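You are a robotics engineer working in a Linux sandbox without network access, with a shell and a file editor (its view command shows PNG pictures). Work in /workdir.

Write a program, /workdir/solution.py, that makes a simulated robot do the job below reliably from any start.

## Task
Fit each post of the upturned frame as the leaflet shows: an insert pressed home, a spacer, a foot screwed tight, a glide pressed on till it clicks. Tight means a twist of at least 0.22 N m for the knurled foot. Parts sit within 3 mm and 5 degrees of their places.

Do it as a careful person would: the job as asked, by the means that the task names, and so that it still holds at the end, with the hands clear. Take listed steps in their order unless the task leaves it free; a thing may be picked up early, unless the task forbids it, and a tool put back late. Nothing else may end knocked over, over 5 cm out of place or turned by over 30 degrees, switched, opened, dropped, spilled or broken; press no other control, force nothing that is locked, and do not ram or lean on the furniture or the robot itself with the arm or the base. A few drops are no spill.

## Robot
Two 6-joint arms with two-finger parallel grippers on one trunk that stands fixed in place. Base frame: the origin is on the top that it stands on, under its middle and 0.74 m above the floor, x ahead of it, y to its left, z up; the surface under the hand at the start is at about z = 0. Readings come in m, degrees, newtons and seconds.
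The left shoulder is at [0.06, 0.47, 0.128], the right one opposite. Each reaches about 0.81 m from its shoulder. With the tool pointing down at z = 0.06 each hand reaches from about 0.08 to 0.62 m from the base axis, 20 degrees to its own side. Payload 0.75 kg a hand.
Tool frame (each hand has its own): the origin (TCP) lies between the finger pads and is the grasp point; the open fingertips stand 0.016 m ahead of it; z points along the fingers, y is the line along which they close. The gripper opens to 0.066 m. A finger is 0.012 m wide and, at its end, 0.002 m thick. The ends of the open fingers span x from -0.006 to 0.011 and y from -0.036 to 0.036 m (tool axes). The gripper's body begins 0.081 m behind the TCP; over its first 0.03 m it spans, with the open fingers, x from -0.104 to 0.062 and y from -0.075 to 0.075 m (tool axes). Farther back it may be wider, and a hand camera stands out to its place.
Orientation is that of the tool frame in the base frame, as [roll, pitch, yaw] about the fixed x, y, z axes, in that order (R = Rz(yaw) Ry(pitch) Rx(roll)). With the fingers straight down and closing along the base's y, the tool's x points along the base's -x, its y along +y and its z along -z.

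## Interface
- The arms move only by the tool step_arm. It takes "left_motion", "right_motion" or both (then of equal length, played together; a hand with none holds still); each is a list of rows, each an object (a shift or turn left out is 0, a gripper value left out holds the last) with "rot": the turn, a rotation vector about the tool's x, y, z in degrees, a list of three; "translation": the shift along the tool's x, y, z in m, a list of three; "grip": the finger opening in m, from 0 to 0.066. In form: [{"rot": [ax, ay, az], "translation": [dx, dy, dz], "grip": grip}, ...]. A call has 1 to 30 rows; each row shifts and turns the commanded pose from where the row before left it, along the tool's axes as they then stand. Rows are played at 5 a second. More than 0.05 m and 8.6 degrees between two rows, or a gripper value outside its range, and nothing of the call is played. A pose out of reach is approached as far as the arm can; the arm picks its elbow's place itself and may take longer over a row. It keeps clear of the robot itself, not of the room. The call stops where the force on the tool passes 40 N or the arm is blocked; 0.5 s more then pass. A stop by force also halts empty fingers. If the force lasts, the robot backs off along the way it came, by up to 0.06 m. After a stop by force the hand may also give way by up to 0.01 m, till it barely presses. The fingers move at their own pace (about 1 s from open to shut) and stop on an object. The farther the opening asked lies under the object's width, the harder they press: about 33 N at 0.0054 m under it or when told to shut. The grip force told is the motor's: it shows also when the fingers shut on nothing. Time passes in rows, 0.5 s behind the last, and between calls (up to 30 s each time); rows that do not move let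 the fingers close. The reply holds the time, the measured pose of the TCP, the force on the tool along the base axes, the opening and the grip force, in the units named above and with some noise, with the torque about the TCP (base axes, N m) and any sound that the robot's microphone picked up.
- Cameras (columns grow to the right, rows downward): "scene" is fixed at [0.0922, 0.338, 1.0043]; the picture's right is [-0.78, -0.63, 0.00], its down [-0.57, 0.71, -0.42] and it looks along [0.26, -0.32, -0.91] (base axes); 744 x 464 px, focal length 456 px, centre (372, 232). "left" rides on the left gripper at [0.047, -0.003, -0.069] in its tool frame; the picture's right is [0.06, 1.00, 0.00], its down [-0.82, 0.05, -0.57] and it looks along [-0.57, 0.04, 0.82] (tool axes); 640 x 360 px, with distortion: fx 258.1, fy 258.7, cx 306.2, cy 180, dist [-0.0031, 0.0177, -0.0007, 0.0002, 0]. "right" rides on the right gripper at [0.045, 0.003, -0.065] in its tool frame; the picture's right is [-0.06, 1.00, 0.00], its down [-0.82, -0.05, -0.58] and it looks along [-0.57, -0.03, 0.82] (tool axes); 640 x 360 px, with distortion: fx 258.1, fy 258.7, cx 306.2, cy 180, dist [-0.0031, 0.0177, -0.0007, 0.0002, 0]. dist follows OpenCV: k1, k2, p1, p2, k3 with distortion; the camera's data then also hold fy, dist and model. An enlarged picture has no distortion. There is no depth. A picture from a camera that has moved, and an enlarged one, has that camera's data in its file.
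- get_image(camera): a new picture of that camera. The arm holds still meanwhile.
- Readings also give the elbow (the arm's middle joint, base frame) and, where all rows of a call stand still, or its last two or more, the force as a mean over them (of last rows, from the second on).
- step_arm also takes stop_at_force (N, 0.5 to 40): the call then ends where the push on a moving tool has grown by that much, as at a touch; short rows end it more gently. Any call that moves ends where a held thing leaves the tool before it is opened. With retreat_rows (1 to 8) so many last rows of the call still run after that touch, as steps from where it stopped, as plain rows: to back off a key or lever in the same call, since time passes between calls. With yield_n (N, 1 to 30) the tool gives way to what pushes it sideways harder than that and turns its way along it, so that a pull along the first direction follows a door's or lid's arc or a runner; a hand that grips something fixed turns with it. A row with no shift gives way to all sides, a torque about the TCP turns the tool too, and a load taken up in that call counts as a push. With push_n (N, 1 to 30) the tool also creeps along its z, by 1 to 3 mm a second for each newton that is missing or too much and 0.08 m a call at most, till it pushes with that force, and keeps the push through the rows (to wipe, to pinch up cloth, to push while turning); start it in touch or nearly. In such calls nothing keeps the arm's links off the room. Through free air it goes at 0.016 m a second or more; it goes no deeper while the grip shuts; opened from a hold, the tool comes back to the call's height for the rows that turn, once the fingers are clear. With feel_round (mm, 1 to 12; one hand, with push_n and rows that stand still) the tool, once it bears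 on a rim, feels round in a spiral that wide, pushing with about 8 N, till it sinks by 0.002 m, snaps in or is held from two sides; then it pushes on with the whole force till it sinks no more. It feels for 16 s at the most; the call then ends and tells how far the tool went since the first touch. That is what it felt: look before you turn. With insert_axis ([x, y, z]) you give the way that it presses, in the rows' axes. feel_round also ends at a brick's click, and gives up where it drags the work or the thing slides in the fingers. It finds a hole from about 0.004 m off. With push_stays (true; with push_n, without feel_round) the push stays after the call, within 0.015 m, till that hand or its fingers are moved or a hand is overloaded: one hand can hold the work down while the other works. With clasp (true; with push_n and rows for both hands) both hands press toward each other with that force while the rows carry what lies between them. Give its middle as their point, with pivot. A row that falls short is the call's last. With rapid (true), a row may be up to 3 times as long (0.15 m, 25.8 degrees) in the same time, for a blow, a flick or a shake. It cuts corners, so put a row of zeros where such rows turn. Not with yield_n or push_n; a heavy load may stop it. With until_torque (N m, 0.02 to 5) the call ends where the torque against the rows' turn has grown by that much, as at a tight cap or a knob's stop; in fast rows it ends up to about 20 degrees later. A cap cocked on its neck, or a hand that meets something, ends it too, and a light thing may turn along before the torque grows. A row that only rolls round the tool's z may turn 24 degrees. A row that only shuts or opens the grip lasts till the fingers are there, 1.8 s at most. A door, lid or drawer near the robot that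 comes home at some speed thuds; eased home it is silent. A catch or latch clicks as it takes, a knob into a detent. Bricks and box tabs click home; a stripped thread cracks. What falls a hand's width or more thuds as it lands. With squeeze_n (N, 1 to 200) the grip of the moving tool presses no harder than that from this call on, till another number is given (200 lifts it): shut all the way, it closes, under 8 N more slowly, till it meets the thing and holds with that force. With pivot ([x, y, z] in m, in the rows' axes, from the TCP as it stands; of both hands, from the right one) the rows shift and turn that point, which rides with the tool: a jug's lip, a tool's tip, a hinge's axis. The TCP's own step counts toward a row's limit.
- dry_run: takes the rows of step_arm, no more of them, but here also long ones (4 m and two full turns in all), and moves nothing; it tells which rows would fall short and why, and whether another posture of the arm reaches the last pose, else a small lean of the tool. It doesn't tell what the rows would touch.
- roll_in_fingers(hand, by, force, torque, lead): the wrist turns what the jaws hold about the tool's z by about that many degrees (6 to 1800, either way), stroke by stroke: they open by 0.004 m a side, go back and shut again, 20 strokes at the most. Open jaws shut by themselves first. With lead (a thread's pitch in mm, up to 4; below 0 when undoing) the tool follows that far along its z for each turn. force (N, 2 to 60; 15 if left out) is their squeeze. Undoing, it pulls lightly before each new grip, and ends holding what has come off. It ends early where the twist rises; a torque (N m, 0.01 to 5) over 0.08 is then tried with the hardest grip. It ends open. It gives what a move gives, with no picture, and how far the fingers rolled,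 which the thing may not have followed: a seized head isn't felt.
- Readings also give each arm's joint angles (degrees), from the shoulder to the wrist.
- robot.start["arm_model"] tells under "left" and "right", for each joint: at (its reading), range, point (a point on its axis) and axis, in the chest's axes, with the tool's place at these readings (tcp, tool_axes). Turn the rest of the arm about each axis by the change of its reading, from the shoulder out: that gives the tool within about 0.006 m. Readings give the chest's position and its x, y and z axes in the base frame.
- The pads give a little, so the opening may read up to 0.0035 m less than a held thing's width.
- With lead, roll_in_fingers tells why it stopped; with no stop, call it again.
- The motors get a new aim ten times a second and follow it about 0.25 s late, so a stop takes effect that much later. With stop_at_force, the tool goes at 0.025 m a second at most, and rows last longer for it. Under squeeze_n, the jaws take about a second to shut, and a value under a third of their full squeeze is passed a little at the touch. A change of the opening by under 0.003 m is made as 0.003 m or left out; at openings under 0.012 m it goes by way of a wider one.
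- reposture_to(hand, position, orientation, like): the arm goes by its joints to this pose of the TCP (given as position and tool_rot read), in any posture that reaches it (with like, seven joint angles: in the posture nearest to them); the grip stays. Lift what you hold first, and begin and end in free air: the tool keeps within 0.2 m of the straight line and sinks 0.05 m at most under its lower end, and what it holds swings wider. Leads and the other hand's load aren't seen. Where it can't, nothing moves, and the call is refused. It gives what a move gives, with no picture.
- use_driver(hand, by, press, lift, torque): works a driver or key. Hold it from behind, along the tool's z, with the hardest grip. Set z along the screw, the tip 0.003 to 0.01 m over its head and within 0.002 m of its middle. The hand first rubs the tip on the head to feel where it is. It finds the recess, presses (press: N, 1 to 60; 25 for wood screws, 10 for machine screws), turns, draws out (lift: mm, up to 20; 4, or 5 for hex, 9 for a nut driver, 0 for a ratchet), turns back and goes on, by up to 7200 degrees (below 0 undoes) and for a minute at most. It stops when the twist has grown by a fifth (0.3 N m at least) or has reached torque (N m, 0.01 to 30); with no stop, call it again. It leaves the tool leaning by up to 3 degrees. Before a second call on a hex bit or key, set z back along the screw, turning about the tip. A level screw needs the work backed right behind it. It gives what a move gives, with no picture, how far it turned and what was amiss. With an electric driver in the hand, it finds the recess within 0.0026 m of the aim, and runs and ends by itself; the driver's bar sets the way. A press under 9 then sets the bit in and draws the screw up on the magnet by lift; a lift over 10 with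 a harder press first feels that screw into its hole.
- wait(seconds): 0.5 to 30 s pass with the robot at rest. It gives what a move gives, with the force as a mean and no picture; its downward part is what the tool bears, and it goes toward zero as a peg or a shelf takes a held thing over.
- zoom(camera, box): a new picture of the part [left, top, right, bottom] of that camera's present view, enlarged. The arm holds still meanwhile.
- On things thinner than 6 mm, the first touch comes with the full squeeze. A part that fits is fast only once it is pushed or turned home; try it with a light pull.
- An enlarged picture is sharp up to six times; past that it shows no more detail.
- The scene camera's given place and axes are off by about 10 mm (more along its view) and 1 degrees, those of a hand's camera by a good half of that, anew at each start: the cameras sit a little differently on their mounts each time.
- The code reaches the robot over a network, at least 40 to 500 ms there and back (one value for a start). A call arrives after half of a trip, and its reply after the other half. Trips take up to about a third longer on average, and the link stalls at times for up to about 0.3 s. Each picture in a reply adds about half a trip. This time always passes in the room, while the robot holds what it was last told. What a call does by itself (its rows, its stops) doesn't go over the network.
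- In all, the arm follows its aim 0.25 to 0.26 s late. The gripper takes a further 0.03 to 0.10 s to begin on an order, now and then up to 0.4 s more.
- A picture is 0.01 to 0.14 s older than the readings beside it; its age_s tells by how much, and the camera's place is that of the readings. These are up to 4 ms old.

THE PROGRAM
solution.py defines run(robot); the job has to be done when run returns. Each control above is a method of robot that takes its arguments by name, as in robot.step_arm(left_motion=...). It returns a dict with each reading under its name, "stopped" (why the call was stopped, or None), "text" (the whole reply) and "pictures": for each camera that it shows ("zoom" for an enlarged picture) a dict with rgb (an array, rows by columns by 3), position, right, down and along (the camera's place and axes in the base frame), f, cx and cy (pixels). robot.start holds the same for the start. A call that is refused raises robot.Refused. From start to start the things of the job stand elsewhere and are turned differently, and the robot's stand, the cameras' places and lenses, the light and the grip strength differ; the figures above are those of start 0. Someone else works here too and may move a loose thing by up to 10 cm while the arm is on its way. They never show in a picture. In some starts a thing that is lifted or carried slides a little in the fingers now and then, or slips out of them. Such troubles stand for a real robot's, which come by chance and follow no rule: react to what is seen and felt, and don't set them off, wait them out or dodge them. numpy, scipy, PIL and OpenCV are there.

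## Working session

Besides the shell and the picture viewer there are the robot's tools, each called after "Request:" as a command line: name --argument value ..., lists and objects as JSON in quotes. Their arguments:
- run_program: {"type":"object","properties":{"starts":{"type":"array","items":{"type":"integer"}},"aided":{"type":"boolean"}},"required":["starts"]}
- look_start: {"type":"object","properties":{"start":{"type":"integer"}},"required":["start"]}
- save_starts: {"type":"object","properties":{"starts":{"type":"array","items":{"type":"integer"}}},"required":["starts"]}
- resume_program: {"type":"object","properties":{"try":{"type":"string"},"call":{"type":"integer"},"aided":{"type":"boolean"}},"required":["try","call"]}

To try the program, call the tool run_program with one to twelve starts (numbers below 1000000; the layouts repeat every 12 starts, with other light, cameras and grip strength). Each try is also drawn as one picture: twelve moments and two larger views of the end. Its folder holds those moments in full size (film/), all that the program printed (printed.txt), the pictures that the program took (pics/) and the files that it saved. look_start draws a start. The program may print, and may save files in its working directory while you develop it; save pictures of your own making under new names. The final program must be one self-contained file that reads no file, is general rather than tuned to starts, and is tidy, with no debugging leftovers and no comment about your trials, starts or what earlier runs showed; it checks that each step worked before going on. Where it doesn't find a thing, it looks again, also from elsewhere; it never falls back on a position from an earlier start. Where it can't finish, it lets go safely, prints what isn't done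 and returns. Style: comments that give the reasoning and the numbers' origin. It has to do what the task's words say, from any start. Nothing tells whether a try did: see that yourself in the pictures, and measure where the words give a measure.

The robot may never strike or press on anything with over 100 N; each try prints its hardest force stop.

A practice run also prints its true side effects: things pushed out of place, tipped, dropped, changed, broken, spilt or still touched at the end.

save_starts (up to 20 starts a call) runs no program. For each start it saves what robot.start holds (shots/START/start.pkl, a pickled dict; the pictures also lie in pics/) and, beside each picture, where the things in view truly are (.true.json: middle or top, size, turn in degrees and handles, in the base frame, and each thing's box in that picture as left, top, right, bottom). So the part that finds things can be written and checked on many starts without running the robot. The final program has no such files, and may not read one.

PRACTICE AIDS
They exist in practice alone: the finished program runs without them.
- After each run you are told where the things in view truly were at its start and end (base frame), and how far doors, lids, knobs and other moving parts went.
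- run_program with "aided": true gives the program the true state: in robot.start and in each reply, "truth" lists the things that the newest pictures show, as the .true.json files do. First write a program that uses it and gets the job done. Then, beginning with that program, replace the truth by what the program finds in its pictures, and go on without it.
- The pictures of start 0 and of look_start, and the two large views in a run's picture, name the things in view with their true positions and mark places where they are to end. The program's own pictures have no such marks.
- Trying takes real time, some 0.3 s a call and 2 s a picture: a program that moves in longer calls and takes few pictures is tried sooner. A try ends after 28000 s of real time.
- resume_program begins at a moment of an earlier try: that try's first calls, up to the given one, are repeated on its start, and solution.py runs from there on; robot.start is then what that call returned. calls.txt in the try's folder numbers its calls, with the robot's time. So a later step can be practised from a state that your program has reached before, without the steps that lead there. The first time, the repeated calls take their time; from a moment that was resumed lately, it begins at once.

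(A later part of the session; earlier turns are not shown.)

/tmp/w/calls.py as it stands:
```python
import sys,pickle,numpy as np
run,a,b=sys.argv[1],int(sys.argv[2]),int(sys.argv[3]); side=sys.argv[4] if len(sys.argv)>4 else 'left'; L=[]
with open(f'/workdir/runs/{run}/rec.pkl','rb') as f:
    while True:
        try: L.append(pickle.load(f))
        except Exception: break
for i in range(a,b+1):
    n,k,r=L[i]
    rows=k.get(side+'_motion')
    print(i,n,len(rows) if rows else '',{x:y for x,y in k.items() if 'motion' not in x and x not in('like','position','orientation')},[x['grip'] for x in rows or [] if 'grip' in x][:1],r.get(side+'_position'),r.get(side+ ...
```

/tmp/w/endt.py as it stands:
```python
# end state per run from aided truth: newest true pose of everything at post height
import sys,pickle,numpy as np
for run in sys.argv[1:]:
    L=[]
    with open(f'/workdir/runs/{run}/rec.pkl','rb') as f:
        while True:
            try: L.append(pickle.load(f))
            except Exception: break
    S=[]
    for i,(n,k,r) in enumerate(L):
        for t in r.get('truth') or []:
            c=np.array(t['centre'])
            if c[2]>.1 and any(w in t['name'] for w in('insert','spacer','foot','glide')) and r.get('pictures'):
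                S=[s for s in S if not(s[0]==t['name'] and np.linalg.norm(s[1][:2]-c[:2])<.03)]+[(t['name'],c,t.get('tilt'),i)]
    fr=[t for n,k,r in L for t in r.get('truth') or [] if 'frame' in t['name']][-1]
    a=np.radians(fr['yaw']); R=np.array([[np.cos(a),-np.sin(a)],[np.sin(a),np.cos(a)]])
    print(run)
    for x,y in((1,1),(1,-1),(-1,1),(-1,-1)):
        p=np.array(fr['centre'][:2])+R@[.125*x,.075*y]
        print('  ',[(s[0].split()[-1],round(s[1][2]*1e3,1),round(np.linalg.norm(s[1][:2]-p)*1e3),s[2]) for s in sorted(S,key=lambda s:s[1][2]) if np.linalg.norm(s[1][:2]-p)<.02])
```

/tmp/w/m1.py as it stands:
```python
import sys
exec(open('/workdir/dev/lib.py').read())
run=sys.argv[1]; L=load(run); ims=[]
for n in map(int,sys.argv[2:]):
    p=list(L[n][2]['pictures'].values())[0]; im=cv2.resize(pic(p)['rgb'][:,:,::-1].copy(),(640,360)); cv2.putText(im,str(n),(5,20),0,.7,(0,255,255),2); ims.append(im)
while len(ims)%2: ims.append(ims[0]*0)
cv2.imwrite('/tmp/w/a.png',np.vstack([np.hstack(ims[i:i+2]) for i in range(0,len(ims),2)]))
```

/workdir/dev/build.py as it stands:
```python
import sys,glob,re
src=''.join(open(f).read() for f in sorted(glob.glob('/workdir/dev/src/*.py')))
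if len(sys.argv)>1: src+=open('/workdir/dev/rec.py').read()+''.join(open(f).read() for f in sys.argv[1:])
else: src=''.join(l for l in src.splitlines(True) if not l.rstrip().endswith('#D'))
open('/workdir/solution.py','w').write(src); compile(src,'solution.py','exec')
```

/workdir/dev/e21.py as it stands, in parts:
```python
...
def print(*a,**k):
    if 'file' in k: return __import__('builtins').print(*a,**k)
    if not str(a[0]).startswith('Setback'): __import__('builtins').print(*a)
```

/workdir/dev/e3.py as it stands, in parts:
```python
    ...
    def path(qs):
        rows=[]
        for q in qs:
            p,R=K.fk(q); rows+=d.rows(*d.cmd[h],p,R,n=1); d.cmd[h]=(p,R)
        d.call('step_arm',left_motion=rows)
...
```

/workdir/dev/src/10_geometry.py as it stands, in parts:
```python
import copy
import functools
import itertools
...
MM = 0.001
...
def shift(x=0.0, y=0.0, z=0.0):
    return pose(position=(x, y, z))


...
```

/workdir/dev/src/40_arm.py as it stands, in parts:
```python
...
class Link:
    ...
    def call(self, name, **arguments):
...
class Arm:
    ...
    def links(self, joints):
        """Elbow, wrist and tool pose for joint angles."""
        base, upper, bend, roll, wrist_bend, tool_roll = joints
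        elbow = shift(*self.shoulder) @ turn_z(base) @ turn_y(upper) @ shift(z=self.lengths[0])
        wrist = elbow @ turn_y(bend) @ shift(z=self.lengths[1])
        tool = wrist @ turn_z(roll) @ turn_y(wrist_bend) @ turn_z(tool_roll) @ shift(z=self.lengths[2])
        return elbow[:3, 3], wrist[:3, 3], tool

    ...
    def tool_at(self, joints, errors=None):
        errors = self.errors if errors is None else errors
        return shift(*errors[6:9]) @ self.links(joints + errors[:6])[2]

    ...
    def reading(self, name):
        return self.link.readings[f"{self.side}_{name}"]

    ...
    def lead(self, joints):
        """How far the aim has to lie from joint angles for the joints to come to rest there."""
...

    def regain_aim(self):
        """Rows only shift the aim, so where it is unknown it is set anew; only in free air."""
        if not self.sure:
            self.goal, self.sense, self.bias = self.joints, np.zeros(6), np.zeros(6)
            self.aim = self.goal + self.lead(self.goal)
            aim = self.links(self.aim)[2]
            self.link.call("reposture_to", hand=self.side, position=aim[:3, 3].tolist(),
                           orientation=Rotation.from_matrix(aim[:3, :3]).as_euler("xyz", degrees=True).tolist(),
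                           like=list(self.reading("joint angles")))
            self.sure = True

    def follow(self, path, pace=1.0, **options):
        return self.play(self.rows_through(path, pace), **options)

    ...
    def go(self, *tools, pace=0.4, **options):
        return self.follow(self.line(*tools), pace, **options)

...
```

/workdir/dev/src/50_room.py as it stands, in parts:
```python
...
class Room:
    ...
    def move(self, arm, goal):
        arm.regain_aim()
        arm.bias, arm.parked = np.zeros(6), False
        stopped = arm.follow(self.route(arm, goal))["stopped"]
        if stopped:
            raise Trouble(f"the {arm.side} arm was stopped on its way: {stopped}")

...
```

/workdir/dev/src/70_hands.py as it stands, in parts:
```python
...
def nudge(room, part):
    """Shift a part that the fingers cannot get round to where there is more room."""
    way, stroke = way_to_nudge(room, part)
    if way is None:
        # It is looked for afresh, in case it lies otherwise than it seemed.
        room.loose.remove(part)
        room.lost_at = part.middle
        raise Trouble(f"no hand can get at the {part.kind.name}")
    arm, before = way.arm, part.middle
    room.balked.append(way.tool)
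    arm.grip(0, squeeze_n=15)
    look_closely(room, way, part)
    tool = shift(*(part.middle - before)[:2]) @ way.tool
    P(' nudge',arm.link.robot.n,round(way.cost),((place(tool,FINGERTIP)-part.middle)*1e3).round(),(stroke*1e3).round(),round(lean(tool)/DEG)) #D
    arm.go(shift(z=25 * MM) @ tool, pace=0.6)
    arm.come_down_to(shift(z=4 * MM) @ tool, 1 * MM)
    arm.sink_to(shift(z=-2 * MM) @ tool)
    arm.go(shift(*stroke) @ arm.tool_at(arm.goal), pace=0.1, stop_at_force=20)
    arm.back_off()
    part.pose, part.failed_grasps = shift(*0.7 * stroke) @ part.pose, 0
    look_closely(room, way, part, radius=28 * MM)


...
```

View /tmp/w/a.png

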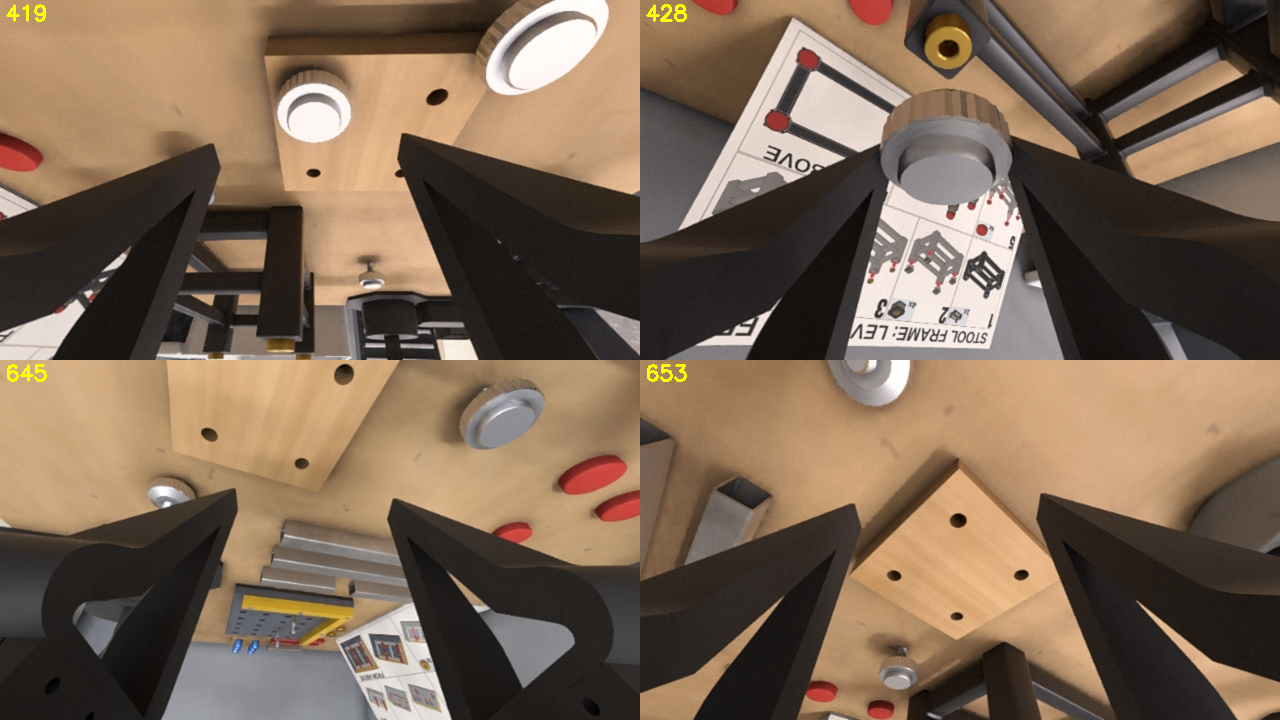

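```bash
cd /workdir/dev; cat > /tmp/w/p7.py <<'E'
import sys; sys.path.insert(0,'/workdir/dev'); from ed import *
cut('40_arm','    def regain_aim(self):','    def follow(self','''    def reset_aim(self):
        """Set the aim anew, in free air. Rows only shift it, and it drifts by 1 mm in 15 calls."""
        self.goal, self.sense, self.bias = self.joints, np.zeros(6), np.zeros(6)
        aim = self.goal + self.lead(self.goal)
        tool = self.links(aim)[2]
        # Where the robot refuses, the old aim has to do.
        with contextlib.suppress(Trouble):
            self.link.call("reposture_to", hand=self.side, position=tool[:3, 3].tolist(),
                           orientation=Rotation.from_matrix(tool[:3, :3]).as_euler("xyz", degrees=True).tolist(),
                           like=list(self.reading("joint angles")))
            self.aim, self.sure = aim, True

''')
sub('50_room','''        arm.regain_aim()
        arm.bias, arm.parked = np.zeros(6), False
''','''        arm.reset_aim()
        arm.parked = False
''')
sub('80_job','''            arm.regain_aim()
''','''            if not arm.sure:
                arm.reset_aim()
''')
sub('10_geometry','import copy\n','import contextlib\nimport copy\n')
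sub('70_hands','''    arm.go(shift(*stroke) @ arm.tool_at(arm.goal), pace=0.1, stop_at_force=20)
''','''    # Near its base the arm gives only 1 mm for 15 N, and a part that is pressed hard does not slide.
    relief = shift(z=max(0, arm.reading("ft_force")[2] - 8) / 15 * MM) @ arm.tool_at(arm.goal)
    arm.go(relief, shift(*stroke) @ relief, pace=0.1, stop_at_force=20)
''')
E
python /tmp/w/p7.py; sed -n 1,40p src/10_geometry.py; grep -n "regain_aim" -r src rec.py lib.py e21.py
cat > /tmp/w/h3.py <<'E'
import re,glob,ast,numpy as np
rows=[]
for f in sorted(glob.glob('/workdir/runs/02[034]_start*/out.txt')):
    for ln in open(f):
        if ln.startswith('  top') and ' spacer ' in ln:
            ln=re.sub(r'np\.float\d+','',ln); m=re.match(r'\s*top (\d+) spacer (\(.*?\]\)) (\(.*?\]\)) (.*)',ln)
            a,b,t=[ast.literal_eval(m.group(i)) for i in(2,3,4)]
            s=[x for x in t if x[0]=='s']; i=[x for x in t if x[0]=='i']
            if s and i: rows.append((f.split('/')[-2],int(m.group(1)),a,b,np.subtract(s[0][1],i[0][1])-[0,0,17],s[0][2]))
print(len(rows))
for r in rows:
    a,b=r[2],r[3]; use=b if b[0]>a[0]+.15 else a; off=np.hypot(*use[2][:2]); ask=off>2.5 or use[2][3]>12; toff=np.hypot(*r[4][:2])
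    if ask or toff>2.1 or r[5]>8: print(r[0],r[1],'ASKEW' if ask else 'ok   ',a[0],b[0],b[2],'true',r[4],r[5])
E
python /tmp/w/h3.py
```

```text
import contextlib
import copy
import functools
import itertools

import cv2
import numpy as np
from scipy.optimize import least_squares, linear_sum_assignment
from scipy.spatial.transform import Rotation

MM = 0.001
DEG = np.pi / 180
UP = np.array([0.0, 0.0, 1.0])


class Trouble(Exception):
    """A step did not work out; the text says what was seen or felt."""


class NotFound(Trouble):
    """A search of the whole table has not turned a part up."""


# ---------------------------------------------------------------------------
# Poses (4 x 4 matrices)
# ---------------------------------------------------------------------------

def pose(rotation=np.eye(3), position=(0, 0, 0)):
    matrix = np.eye(4)
    matrix[:3, :3], matrix[:3, 3] = rotation, position
    return matrix


def shift(x=0.0, y=0.0, z=0.0):
    return pose(position=(x, y, z))


def turn_x(angle):
    c, s = np.cos(angle), np.sin(angle)
    return np.array([[1, 0, 0, 0], [0, c, -s, 0], [0, s, c, 0], [0, 0, 0, 1.0]])
78
020_start2 398 ASKEW 0.58 0.84 [2.1, 1.7, -3.1, 14.9] true [1 0 0] 0
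020_start2 423 ok    0.61 0.84 [-1.5, 1.5, 3.1, 9.8] true [-2  2  2] 10
020_start9 350 ok    0.63 0.86 [0.7, 1.0, -0.6, 1.0] true [1 0 2] 9
023_start1 578 ok    0.7 0.87 [-1.7, 1.3, 6.8, 8.0] true [ 0 -1  0] 180
023_start4 382 ASKEW 0.68 0.88 [2.0, 0.2, 1.3, 14.8] true [1 0 2] 7
023_start5 637 ok    0.73 0.87 [-0.0, 1.1, 4.1, 3.4] true [0 0 0] 180
023_start7 812 ok    0.7 0.91 [-1.3, -0.8, 2.3, 4.9] true [-1 -1  2] 173
023_start7 864 ok    0.55 0.77 [-0.2, 0.7, 3.0, 3.2] true [1 0 0] 180
024_start12 390 ASKEW 0.53 0.84 [-0.7, -3.1, 1.7, 17.4] true [-1 -2  2] 7
024_start12 401 ok    0.38 0.79 [-1.1, -1.5, 4.2, 5.8] true [-1 -2  2] 7
024_start12 426 ASKEW 0.52 0.81 [2.8, 0.6, -0.5, 15.0] true [0 1 0] 0
024_start12 555 ASKEW 0.35 0.78 [-6.9, 3.3, 4.3, 2.0] true [-8  3  3] 0
024_start14 342 ASKEW 0.26 0.86 [-0.0, -3.6, 3.2, 5.5] true [ 0 -3  2] 8
024_start15 381 ASKEW 0.6 0.86 [3.7, -1.3, -1.5, 22.3] true [2 0 2] 7
024_start17 310 ok    0.66 0.9 [-1.2, -0.5, 2.1, 6.6] true [-2 -1  2] 9
024_start28 413 ASKEW 0.41 0.84 [2.9, -0.9, -1.1, 21.5] true [ 1 -1  2] 9
```

```bash
cd /workdir/dev/src; sed -n 40,200p 10_geometry.py; cat 20_shapes.py
```

```text
    return np.array([[1, 0, 0, 0], [0, c, -s, 0], [0, s, c, 0], [0, 0, 0, 1.0]])


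def turn_y(angle):
    c, s = np.cos(angle), np.sin(angle)
    return np.array([[c, 0, s, 0], [0, 1, 0, 0], [-s, 0, c, 0], [0, 0, 0, 1.0]])


def turn_z(angle):
    c, s = np.cos(angle), np.sin(angle)
    return np.array([[c, -s, 0, 0], [s, c, 0, 0], [0, 0, 1, 0], [0, 0, 0, 1.0]])


def inverse(matrix):
    return pose(matrix[:3, :3].T, -matrix[:3, 3] @ matrix[:3, :3])


def from_vector(vector):
    """The pose for six numbers: a shift and a rotation vector."""
    return pose(cv2.Rodrigues(np.array(vector[3:], float))[0], vector[:3])


def to_vector(matrix):
    return np.r_[matrix[:3, 3], Rotation.from_matrix(matrix[:3, :3]).as_rotvec()]


def between(first, second, share):
    return first @ from_vector(share * to_vector(inverse(first) @ second))


def place(matrix, points):
    return np.asarray(points) @ matrix[:3, :3].T + matrix[:3, 3]


def unit(vectors):
    return vectors / np.maximum(np.linalg.norm(vectors, axis=-1, keepdims=True), 1e-12)


def wrap(angle, period=2 * np.pi):
    return (angle + period / 2) % period - period / 2


def heading(vector):
    return np.arctan2(vector[1], vector[0])


def lean(matrix):
    """The angle between a pose's z axis and the vertical."""
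    return np.arccos(np.clip(matrix[2, 2], -1, 1))


def distance(first, second):
    return np.linalg.norm(first[:3, 3] - second[:3, 3])


def tool_attitude(azimuth, tilt=0.0):
    """Fingers down and closing across the azimuth, then tilted to point along it."""
    return turn_z(azimuth) @ turn_y(np.pi - tilt)


# ---------------------------------------------------------------------------
# Shapes
# ---------------------------------------------------------------------------

class Prism:
    """A rounded rectangle (a disc, if all rounding) drawn out along its own z; sizes in mm."""

    def __init__(self, half_x, half_y, radius, bottom, top, at=np.eye(4), rims=True):
        self.core = np.array([half_x - radius, half_y - radius]) * MM
        self.radius, self.ends = radius * MM, (bottom * MM, top * MM)
        self.at, self.rims = at, rims
        # For ray casting it is the inside of 24 side planes and two end planes.
        around = np.arange(24) * np.pi / 12
        sides = np.c_[np.cos(around), np.sin(around), np.zeros(24)]
        reach = np.abs(sides[:, :2]) @ self.core + self.radius * np.cos(np.pi / 24)
        self.normals = np.vstack([sides, UP, -UP]) @ at[:3, :3].T
        self.offsets = np.r_[reach, self.ends[1], -self.ends[0]] + self.normals @ at[:3, 3]

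    def moved(self, by):
        other = copy.copy(self)
        other.at, other.normals = by @ self.at, self.normals @ by[:3, :3].T
        other.offsets = self.offsets + other.normals @ by[:3, 3]
        return other

    def entry(self, eye, rays):
        """How many ray lengths from the eye each ray enters; infinite where it misses."""
        slope = rays @ self.normals.T
        cross = (self.offsets - self.normals @ eye) / np.where(slope == 0, 1e-12, slope)
        first = np.where(slope < 0, cross, -np.inf).max(axis=1)
        last = np.where(slope >= 0, cross, np.inf).min(axis=1)
        return np.where((first < last) & (last > 0), first, np.inf)

    def gap(self, points):
        """The distance of points from the surface, negative inside."""
        local = place(inverse(self.at), points)
        side = np.abs(local[..., :2]) - self.core
        side = (np.linalg.norm(np.maximum(side, 0), axis=-1)
                + np.minimum(side.max(axis=-1), 0) - self.radius)
        end = np.maximum(self.ends[0] - local[..., 2], local[..., 2] - self.ends[1])
        return (np.hypot(np.maximum(side, 0), np.maximum(end, 0))
                + np.minimum(np.maximum(side, end), 0))

    def section(self, step):
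        """Points round the cross-section and their outward normals."""
        points, normals = [], []
        on_arc = max(2, int(np.ceil(self.radius * np.pi / 2 / step)))
        for quarter, signs in enumerate([(1, 1), (-1, 1), (-1, -1), (1, -1)]):
            angles = (quarter + (np.arange(on_arc) + 0.5) / on_arc) * np.pi / 2
            normals.append(np.c_[np.cos(angles), np.sin(angles)])
            points.append(self.core * signs + self.radius * normals[-1])
            normal, along = turn_z((quarter + 1) * np.pi / 2)[:2, :2].T
            length = 2 * self.core[quarter % 2]
            count = int(round(length / step))
            normals.append(np.tile(normal, (count, 1)))
            points.append(self.core * signs + self.radius * normal
                          + np.outer((np.arange(count) + 0.5) / max(count, 1) * length, along))
        return np.vstack(points), np.vstack(normals)

    def ring(self, height, step):
        """The cross-section at a height: points, tangents and outward directions."""
        points, normals = self.section(step)
        outward = np.c_[normals, np.zeros(len(points))]
        return np.c_[points, np.full(len(points), height)], np.cross(UP, outward), outward

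    def outline(self, eye, step):
        """Where the surface turns away from the eye: points, tangents, outward directions."""
        eye = place(inverse(self.at), eye)
        pieces = []
        for height, sign in zip(self.ends, (-1, 1)) if self.rims else ():
            points, tangents, outward = self.ring(height, step)
            side_seen = ((eye - points) * outward).sum(axis=1) > 0
            keep = side_seen != ((eye[2] - height) * sign > 0)
            pieces.append((points[keep], tangents[keep], outward[keep] + sign * UP))
        around = (np.arange(360) + 0.5) * DEG
        normals = np.c_[np.cos(around), np.sin(around)]
        points = np.sign(normals) * self.core + self.radius * normals
        seen = ((eye[:2] - points) * normals).sum(axis=1) > 0
        heights = np.arange(self.ends[0] + step / 2, self.ends[1], step)
        ones = np.ones((len(heights), 1))
        for i in np.flatnonzero(seen != np.roll(seen, -1)):
            i = i if seen[i] else (i + 1) % 360
            pieces.append((np.c_[ones * points[i], heights], ones * UP,
                           ones * np.r_[normals[i], 0]))
        pieces.append((np.zeros((0, 3)),) * 3)
        points, tangents, outward = (np.vstack(part) for part in zip(*pieces))
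        return place(self.at, points), tangents @ self.at[:3, :3].T, outward @ self.at[:3, :3].T


def disc(radius, bottom, top):
    return Prism(radius, radius, radius, bottom, top)


def square(half, radius, bottom, top, at=np.eye(4)):
    return Prism(half, half, radius, bottom, top, at)


class Shape:
    """Solid prisms of some paint, and the edges by which a picture shows where they are.

    Marks are further rings that show on it: (prism, height in mm, side it is seen from, how many
    mm it may lie under the surface). Edges below `lowest` (mm) are left out.
    """

    def __init__(self, solids, paint=None, marks=(), lowest=-np.inf):
        self.solids, self.marks, self.lowest = solids, list(marks), lowest * MM
        self.solid_paints, self.mark_paints = [paint] * len(solids), [paint] * len(marks)

    def joined(self, other, at):
        both = copy.copy(self)
        both.solids = self.solids + [solid.moved(at) for solid in other.solids]
        both.marks = self.marks + [(prism.moved(at), *rest) for prism, *rest in other.marks]
        both.solid_paints = self.solid_paints + other.solid_paints
        both.mark_paints = self.mark_paints + other.mark_paints
        return both

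    def entries(self, eye, rays):
        return np.array([solid.entry(eye, rays) for solid in self.solids])

    def entry(self, eye, rays):
        return self.entries(eye, rays).min(axis=0)

    def gap(self, points):
        return np.min([solid.gap(points) for solid in self.solids], axis=0)

    def edges(self, eye, step, pixel):
        """Edge points, tangents, normals of their planes of sight, and which rim black things."""
        pieces = [solid.outline(eye, step) for solid in self.solids]
        for prism, height, side, _ in self.marks:
            points, tangents, outward = prism.ring(height * MM, step)
            points = place(prism.at, points)
            # At a grazing angle a ring cannot be told from its neighbours.
            facing = unit(eye - points)[:, 2] * side > 0.35
            pieces.append((points[facing], tangents[facing], outward[facing]))
        counts = [len(piece[0]) for piece in pieces]
        paints = np.repeat(self.solid_paints + self.mark_paints, counts)
        sunk = np.repeat([np.nan] * len(self.solids) + [mark[3] * MM for mark in self.marks], counts)
        points, tangents, outward = (np.vstack(part) for part in zip(*pieces))
        rays = points - eye
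        ranges = np.linalg.norm(rays, axis=1)
        normals = unit(np.cross(rays, tangents))
        normals *= np.sign((normals * outward).sum(axis=1))[:, None]
        # An outline shows only where something of another paint lies beside it.
        aside = normals * ranges[:, None] * pixel
        beside = np.minimum(self.entries(eye, rays + aside), self.entries(eye, rays + 4 * aside))
        free = ~(np.isfinite(beside) & (np.array(self.solid_paints)[:, None] == paints)).any(axis=0)
        covered = (1 - self.entry(eye, rays + aside / 4)) * ranges
        keep = np.where(np.isnan(sunk), free & (covered < 2 * MM), ~free & (covered < 0.5 * MM + 2 * sunk))
        keep &= points[:, 2] > self.lowest
        return points[keep], tangents[keep], normals[keep], (np.isnan(sunk) & (paints == "black"))[keep]


POST_TOP, RAIL_TOP = 120 * MM, 90.5 * MM
POST_PLACES = [shift(x * MM, y * MM) for x, y in [(125, 75), (-125, 75), (-125, -75), (125, -75)]]


def frame_shape():
    solids = [square(19, 4, 0, 120, at) for at in POST_PLACES]
    for half_width, half_height, height in [(12.5, 15, 15.3), (9.8, 10.8, 80)]:
        for side in (1, -1):
            for half_length, aside, azimuth in [(104, 75, 0), (54, 125, np.pi / 2)]:
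                at = turn_z(azimuth) @ shift(0, side * aside * MM, height * MM) @ turn_y(np.pi / 2)
                solids.append(Prism(half_height, half_width, 6, -half_length, half_length, at,
                                    rims=False))
    # Near the table the glossy paint fades into the frame's own shadow.
    return Shape(solids, "black", lowest=14)


FRAME = frame_shape()

# The leaflet is an A3 board that leans back; its origin is the middle of its foot.
LEAFLET_LEAN = turn_y(27 * DEG)
LEAFLET = Shape([Prism(1, 210, 0.5, 0, 297, LEAFLET_LEAN)], "white")
LEAFLET_STAND = Shape([Prism(45, 205, 1, -60, 200, LEAFLET_LEAN @ shift(46 * MM)),
                       Prism(50, 205, 1, 0, 90, shift(140 * MM))])

# A wooden block with four holes, in which feet may stand; measured in views from several sides.
BLOCK_TOP = 22 * MM
BLOCK_HOLES = [shift(x * MM, y * MM) for x in (-36, 36) for y in (-36, 36)]
BLOCK = Shape([square(62, 1, 0, 22)], "wood", lowest=10,
              marks=[(square(62, 1, 0, 0), 22, 1, 0)]
              + [(square(5.7, 5.7, 0, 0, at), 22, 1, 0) for at in BLOCK_HOLES])

# The parts as they stand when fitted, each with its origin at its lower end; measured in close-ups.
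INSERT = Shape([square(19, 4, 20, 29), square(15.5, 2, 0, 20)], "black",
               marks=[(disc(9, 0, 0), 26, 1, 3)])
BUSH = disc(7, 0, 0).ring(26 * MM, 2 * MM)[0]
SPACER = Shape([disc(13, 0.8, 11.2), disc(12.2, 0, 12)], "brass",
               marks=[(disc(6.3, 0, 0), 12, 1, 0), (disc(6.3, 0, 0), 0, -1, 0)])
FOOT = Shape([disc(20.5, 22, 34.2), disc(14.3, 34, 40)], "steel",
             marks=[(disc(13.7, 0, 0), 40, 1, 0), (disc(20.2, 0, 0), 34.2, 1, 0), (disc(20.2, 0, 0), 22, -1, 0)]
             ).joined(Shape([disc(5, 0, 22)], "thread"), np.eye(4))


def glide_shape(across=38.4):
    """The glide is a soft cup: between the pads it is squashed to a smaller width along its y."""
    half = across / 2
    return Shape([Prism(19.2, half, half, 0, 10.5), Prism(18.2, half - 1, half - 1, 10.5, 12)], "red",
                 marks=[(Prism(15.3, half - 3.9, half - 3.9, 0, 0), 0, -1, 0)])


GLIDE = glide_shape()
```

```bash
cd /workdir/dev/src; cat 30_view.py; cd ..; python build.py; awk 'length>110' ../solution.py | wc -l; awk 'length>120' ../solution.py | wc -l; awk 'length>120 {print NR": "length}' ../solution.py | tr '\n' ' '; wc ../solution.py
```

```text
# ---------------------------------------------------------------------------
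# Pictures
# ---------------------------------------------------------------------------

def camera_pose(picture):
    axes = np.array([picture["right"], picture["down"], picture["along"]]).T
    return pose(Rotation.from_matrix(axes).as_matrix(), picture["position"])


def sample(image, pixels):
    """The image's values at pixel positions of any array shape."""
    flat = np.clip(pixels, -1e4, 1e4).astype(np.float32).reshape(-1, 2)
    # cv2.remap wants a map of moderate width and height.
    padded = np.resize(flat, (len(flat) // 256 + 1, 256, 2))
    values = cv2.remap(image, padded, None, cv2.INTER_LINEAR, borderMode=cv2.BORDER_REPLICATE)
    values = values.reshape(-1, *image.shape[2:])[:len(flat)]
    return values.reshape(pixels.shape[:-1] + image.shape[2:])


DARK_LEVEL = 25     # grey levels; keeps the grain in black areas from counting as edges
FAINT_EDGE = 0.07   # the smallest relative step over two pixels that stands out from the grain


class View:
    """A picture with its camera, and the maps that things are looked for in."""

    def __init__(self, picture):
        self.rgb = np.asarray(picture["rgb"])
        self.pose = camera_pose(picture)
        self.focal = np.array([picture["f"], picture.get("fy", picture["f"])], float)
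        # The given centre counts from the picture's corner, arrays from the first pixel's middle.
        self.centre = np.array([picture["cx"], picture["cy"]]) - 0.5
        self.distortion = np.array(picture.get("dist", np.zeros(5)), float)
        self.size = np.array(self.rgb.shape[1::-1])
        self.hidden = np.zeros(self.rgb.shape[:2], np.uint8)

    @property
    @functools.lru_cache(maxsize=6)
    def channels(self):
        """Brightness, redness and yellowness.

        Steps in them are later divided by the brightness around, so that shade and exposure
        matter little; colour counts more, since a shadow's edge has none.
        """
        red, green, blue = np.moveaxis(cv2.GaussianBlur(self.rgb.astype(np.float32), (0, 0), 0.7), 2, 0)
        return np.dstack([(red + green + blue) / 3, red - green, (red + green) / 2 - blue])

    @property
    def eye(self):
        return self.pose[:3, 3]

    def project(self, points):
        points = place(inverse(self.pose), points)
        flat = points[..., :2] / np.maximum(points[..., 2:], 1e-3)
        x, y = flat[..., 0], flat[..., 1]
        k1, k2, p1, p2, k3 = self.distortion
        r2 = np.minimum(x * x + y * y, 4.0)
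        radial = 1 + r2 * (k1 + r2 * (k2 + r2 * k3))
        bent = np.stack([x * radial + 2 * p1 * x * y + p2 * (r2 + 2 * x * x),
                         y * radial + 2 * p2 * x * y + p1 * (r2 + 2 * y * y)], axis=-1)
        return bent * self.focal + self.centre

    def rays(self, pixels):
        flat = ((np.asarray(pixels, float) - self.centre) / self.focal).reshape(-1, 1, 2)
        flat = cv2.undistortPoints(flat, np.eye(3), self.distortion)[:, 0]
        return np.c_[flat, np.ones(len(flat))] @ self.pose[:3, :3].T

    def on_level(self, pixels, height):
        """Where the pixels' rays meet a level plane."""
        rays = self.rays(pixels)
        return self.eye + rays * (height - self.eye[2]) / np.minimum(rays[:, 2:], -1e-3)

    def shows(self, points, blockers=()):
        """Which points lie in the picture, behind neither the fingers nor a blocker."""
        pixels = self.project(points)
        seen = np.all((pixels > 2) & (pixels < self.size - 3), axis=-1)
        seen &= sample(self.hidden, pixels) == 0
        for thing in blockers:
            back = inverse(thing.pose)
            eye = place(back, self.eye)
            seen[seen] = thing.shape.entry(eye, place(back, points[seen]) - eye) > 1
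        return seen

    def silhouette(self, things):
        """A mask of the fingers and of where things lie in the picture."""
        mask = self.hidden.copy()
        for thing in things:
            for solid in thing.shape.solids:
                corners = place(thing.pose @ solid.at, np.vstack([solid.ring(end, 4 * MM)[0] for end in solid.ends]))
                pixels = self.project(corners[place(inverse(self.pose), corners)[:, 2] > 20 * MM])
                if len(pixels):
                    cv2.fillConvexPoly(mask, cv2.convexHull(pixels.round().astype(np.int32)), 255)
        return cv2.dilate(mask, np.ones((5, 5)))

    @functools.lru_cache(maxsize=3)
    def edge_field(self):
        """Per pixel the direction across the edge there, as a doubled angle of length up to 1."""
        level = cv2.GaussianBlur(self.channels[..., 0], (0, 0), 1.5)[..., None] + DARK_LEVEL
        dx = cv2.Sobel(self.channels, cv2.CV_32F, 1, 0, scale=0.25) / level
        dy = cv2.Sobel(self.channels, cv2.CV_32F, 0, 1, scale=0.25) / level
        field = np.dstack([(dx * dx - dy * dy).sum(axis=2), (2 * dx * dy).sum(axis=2)])
        field /= (dx * dx + dy * dy).sum(axis=2)[..., None] + (2 * FAINT_EDGE) ** 2
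        field[self.hidden > 0] = 0
        return cv2.GaussianBlur(field, (0, 0), 1.0)


class Thing:
    """A shape at a pose."""

    def __init__(self, shape, at):
        self.shape, self.pose = shape, at

    def gap(self, points):
        return self.shape.gap(place(inverse(self.pose), points))


class Edges:
    """The edges that a thing should show in a view, as short pieces."""

    def __init__(self, view, thing, blockers=(), spacing=3.0):
        eye = place(inverse(thing.pose), view.eye)
        pixel = 1 / view.focal[0]
        step = np.clip(spacing * pixel * thing.shape.gap(eye), 0.8 * MM, 4 * MM)
        points, tangents, normals, black = thing.shape.edges(eye, step, pixel)
        points, turning = place(thing.pose, points), thing.pose[:3, :3].T
        pixels, seen = view.project(points), view.shows(points, blockers)
        along = view.project(points + step * tangents @ turning) - pixels
        # Far edges and those seen end-on are thinned out, so that each counts by its length in the picture.
        weights = np.minimum(np.linalg.norm(along, axis=1) / spacing, 1)
        kept = np.diff(np.floor(np.cumsum(weights)), prepend=0) > 0
        self.view, self.total, kept = view, kept.sum(), kept & seen
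        self.points, self.pixels, self.rising = points[kept], pixels[kept], black[kept]
        self.normals = normals[kept] @ turning
        across, tiny = unit(along[kept])[:, ::-1] * [1, -1], 0.1 * MM
        gain = ((view.project(self.points + tiny * self.normals) - self.pixels) * across).sum(axis=1)
        self.across, self.gain = across * np.sign(gain)[:, None], np.abs(gain) / tiny

    def slopes(self, about):
        """Pixels that each piece moves outward per shift and turn in the axes of a pose."""
        local, normals = place(inverse(about), self.points), self.normals @ about[:3, :3]
        return np.c_[normals, np.cross(local, normals)] * self.gain[:, None]

    def offsets(self, window):
        """How far outward the picture's edge lies from each piece, and how strong it is."""
        steps = np.arange(-window - 1.5, window + 1.6, 0.5)
        profile = sample(self.view.channels,
                         self.pixels[:, None] + steps[:, None] * self.across[:, None])
        change = profile[:, 4:] - profile[:, :-4]
        strength = np.linalg.norm(change, axis=2)
        # A black thing is darker than whatever lies behind it.
        strength[self.rising] = np.maximum(change[self.rising, :, 0], 0)
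        steps = steps[2:-2]
        level = (profile[:, 4:, 0] + profile[:, :-4, 0]) / 2 + DARK_LEVEL
        before, here, after = strength[:, :-2], strength[:, 1:-1], strength[:, 2:]
        peaks = np.where((here >= before) & (here > after), here / level[:, 1:-1], 0)
        rows = np.arange(len(peaks))
        best = np.argmax(np.sqrt(peaks) * np.exp(-0.5 * (steps[1:-1] / window) ** 2), axis=1)
        before, here, after = before[rows, best], here[rows, best], after[rows, best]
        vertex = 0.25 * (before - after) / np.minimum(before - 2 * here + after, -1e-6)
        return steps[best + 1] + np.clip(vertex, -0.25, 0.25), peaks[rows, best]

    def agreement(self, moves):
        """For each move (a pose applied in the base frame): how well the picture bears it out."""
        moved = np.einsum("hij,nj->hni", moves[:, :3, :3], self.points) + moves[:, None, :3, 3]
        x, y = self.across.T
        field = sample(self.view.edge_field(), self.view.project(moved))
        return (field * np.c_[x * x - y * y, 2 * x * y]).sum(axis=(1, 2))


def spread(shifts, turns):
    """Standard deviations of a pose, from mm and degrees."""
    return np.r_[np.array(shifts) * MM, np.array(turns) * DEG]


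class Fit:
    """A thing's pose refined on the edges in some views.

    `spread` tells how far it may lie from where it was thought to be, as standard deviations of
    shift and turn in the axes of the pose `about`. `quality` is the share of its visible edges
    that the pictures show within a pixel, `seen` the share of its edges that is in view.
    """

    def __init__(self, views, thing, spread, about=None, blockers=(), windows=(4, 2.5, 1.5, 1.5),
                 start=None):
        about = thing.pose if about is None else about
        rest = inverse(about) @ thing.pose
        prior = np.diag(1 / np.maximum(spread, 1e-6) ** 2)
        self.shape, self.pose = thing.shape, thing.pose if start is None else start
        for window in windows:
            edges = [Edges(view, self, blockers) for view in views]
            moved = self.pose @ inverse(rest)
            slopes = np.vstack([each.slopes(moved) for each in edges])
            offsets, strengths = np.hstack([each.offsets(window) for each in edges])
            so_far, step = to_vector(inverse(about) @ moved), np.zeros(6)
            # Neighbouring pieces err alike, so each counts as a measurement good to 1 pixel.
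            for scale in window * np.array([1, 0.6, 0.35, 0.25, 0.25]):
                misses = offsets - slopes @ step
                weights = (strengths > FAINT_EDGE) / (1 + (misses / scale) ** 2)
                self.information = slopes.T @ (slopes * weights[:, None])
                step = np.linalg.solve(self.information + prior,
                                       slopes.T @ (weights * offsets) - prior @ so_far)
            # Going by way of the six numbers keeps rounding errors from skewing the axes.
            self.pose = from_vector(to_vector(moved @ from_vector(step) @ rest))
        self.count = len(offsets)
        self.support = ((strengths > FAINT_EDGE) & (np.abs(offsets - slopes @ step) < 1)).sum()
        self.quality = self.support / max(self.count, 1)
        self.seen = self.count / max(sum(each.total for each in edges), 1)

    def gap(self, points):
        return self.shape.gap(place(inverse(self.pose), points))

45
9
1024: 130 1167: 122 1370: 121 1714: 123 1902: 127 2046: 122 2280: 125 2287: 121 2289: 124   2444  15200 121757 ../solution.py
```

```bash
cd /workdir/dev; for n in 1024 1167 1370 1714 1902 2046 2280 2287 2289; do sed -n "$((n-1)),$((n+1))p" ../solution.py; echo --; done; grep -n -i -E "\b(run|runs|trial|tried|start [0-9]|earlier|debug|test)\b" ../solution.py | cut -c1-150
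```

```text
    # Points just beside a blocker would count its edges, so those are left out as well.
    seen = np.all([view.shows(points + aside * 8 * MM, blockers) for aside in np.vstack([np.eye(3)[:2], -np.eye(3)[:2]])], axis=0)
    pixels = view.project(points[seen])
--
    for guess in likely_places(views, clues, np.arange(0, 90, 4) * DEG, 6):
        best = sorted(views, key=lambda view: distance(view.pose, guess) - view.shows(place(guess, rim), blockers).mean())
        fit = Fit(best[:3], Thing(BLOCK, guess), spread((6, 6, 0.3), (0.1, 0.1, 4)),
--
        # An arm is at its most exact about 0.35 m from its shoulder.
        strain = np.max([np.abs(np.linalg.norm(spots[:, :2] - arm.shoulder[:2], axis=1) - 0.35) for arm in arms], axis=0)
        for spot in spots[np.argsort(strain)][:120]:
--
                 + abs(path[0][5]) / DEG / 40 + max(0, 30 - path[1][2] / DEG) / 2
                 + sum(40 * (tool[:3, 1] @ other[:3, 1]) ** 2 for other in room.balked if distance(tool, other) < 30 * MM),
                 play)
--
        if all(joints is not None for joints in postures) and np.abs(postures[1] - postures[2]).max() < 40 * DEG:
            (first, first_radii), (second, second_radii) = (hand_spheres(tool, kind.width + PLAY) for tool in (giving, taking))
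            gap = min((np.linalg.norm(first[:, None] - second, axis=2) - first_radii[:, None] - second_radii).min(),
--
        least = [min((way.cost for way in out.values()), default=0) for out in outs]
        plans = [[min(((way.cost + (out[key].cost if key in out else 50 + cheapest), way) for key, way in taking.items()),
                      key=lambda plan: plan[0], default=(1000, None)) for taking in ins]
--
                    continue
                run = [(spin, low, high)] if run and np.abs(low - run[-1][1]).max() > 25 * DEG else run + [(spin, low, high)]
                # Upright, only the wrist turns. Tilted, the whole arm swings and strays from the circle.
--
                if len(run) > 4 and look is not None and above is not None:
                    cost = (200 / len(run) + angle / DEG / 4 + abs(middle[1][3]) / DEG / 3 + abs(middle[1][5]) / DEG / 40
                            + max(0, 30 - min(each[2][2] for each in run) / DEG) / 2)
--
                            + max(0, 30 - min(each[2][2] for each in run) / DEG) / 2)
                    options.append((Way(arm, hold, tool_for(seat, hold, middle[0]), look, cost), [each[0] for each in run]))
        if not options:
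--
732:        A joint that is only nudged sticks and jumps, so each one gets a run-up that is longer than
876:        # The robot refuses to bring a hand nearer to an arm's base than this, as dry runs tell.
1577:    tried = []
1579:        if (count > 0 and all(np.linalg.norm(spot - other) > 15 * MM for other in tried)
1581:            tried.append(spot)
2260:        # If it stays silent twice, it may have gone home earlier, which its height tells.
2272:            run = []
2278:                    run = []
2280:                run = [(spin, low, high)] if run and np.abs(low - run[-1][1]).max() > 25 * DEG else run + [(spin, low, high)]
2282:                run = run[-10:] if angle else run[-19:]
2283:                middle = run[len(run) // 2]
2286:                if len(run) > 4 and look is not None and above is not None:
2287:                    cost = (200 / len(run) + angle / DEG / 4 + abs(middle[1][3]) / DEG / 3 + abs(middle[1][5]) / DEG / 40
2288:                            + max(0, 30 - min(each[2][2] for each in run) / DEG) / 2)
2289:                    options.append((Way(arm, hold, tool_for(seat, hold, middle[0]), look, cost), [each[0] for each in run]))
2438:def run(robot):
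```

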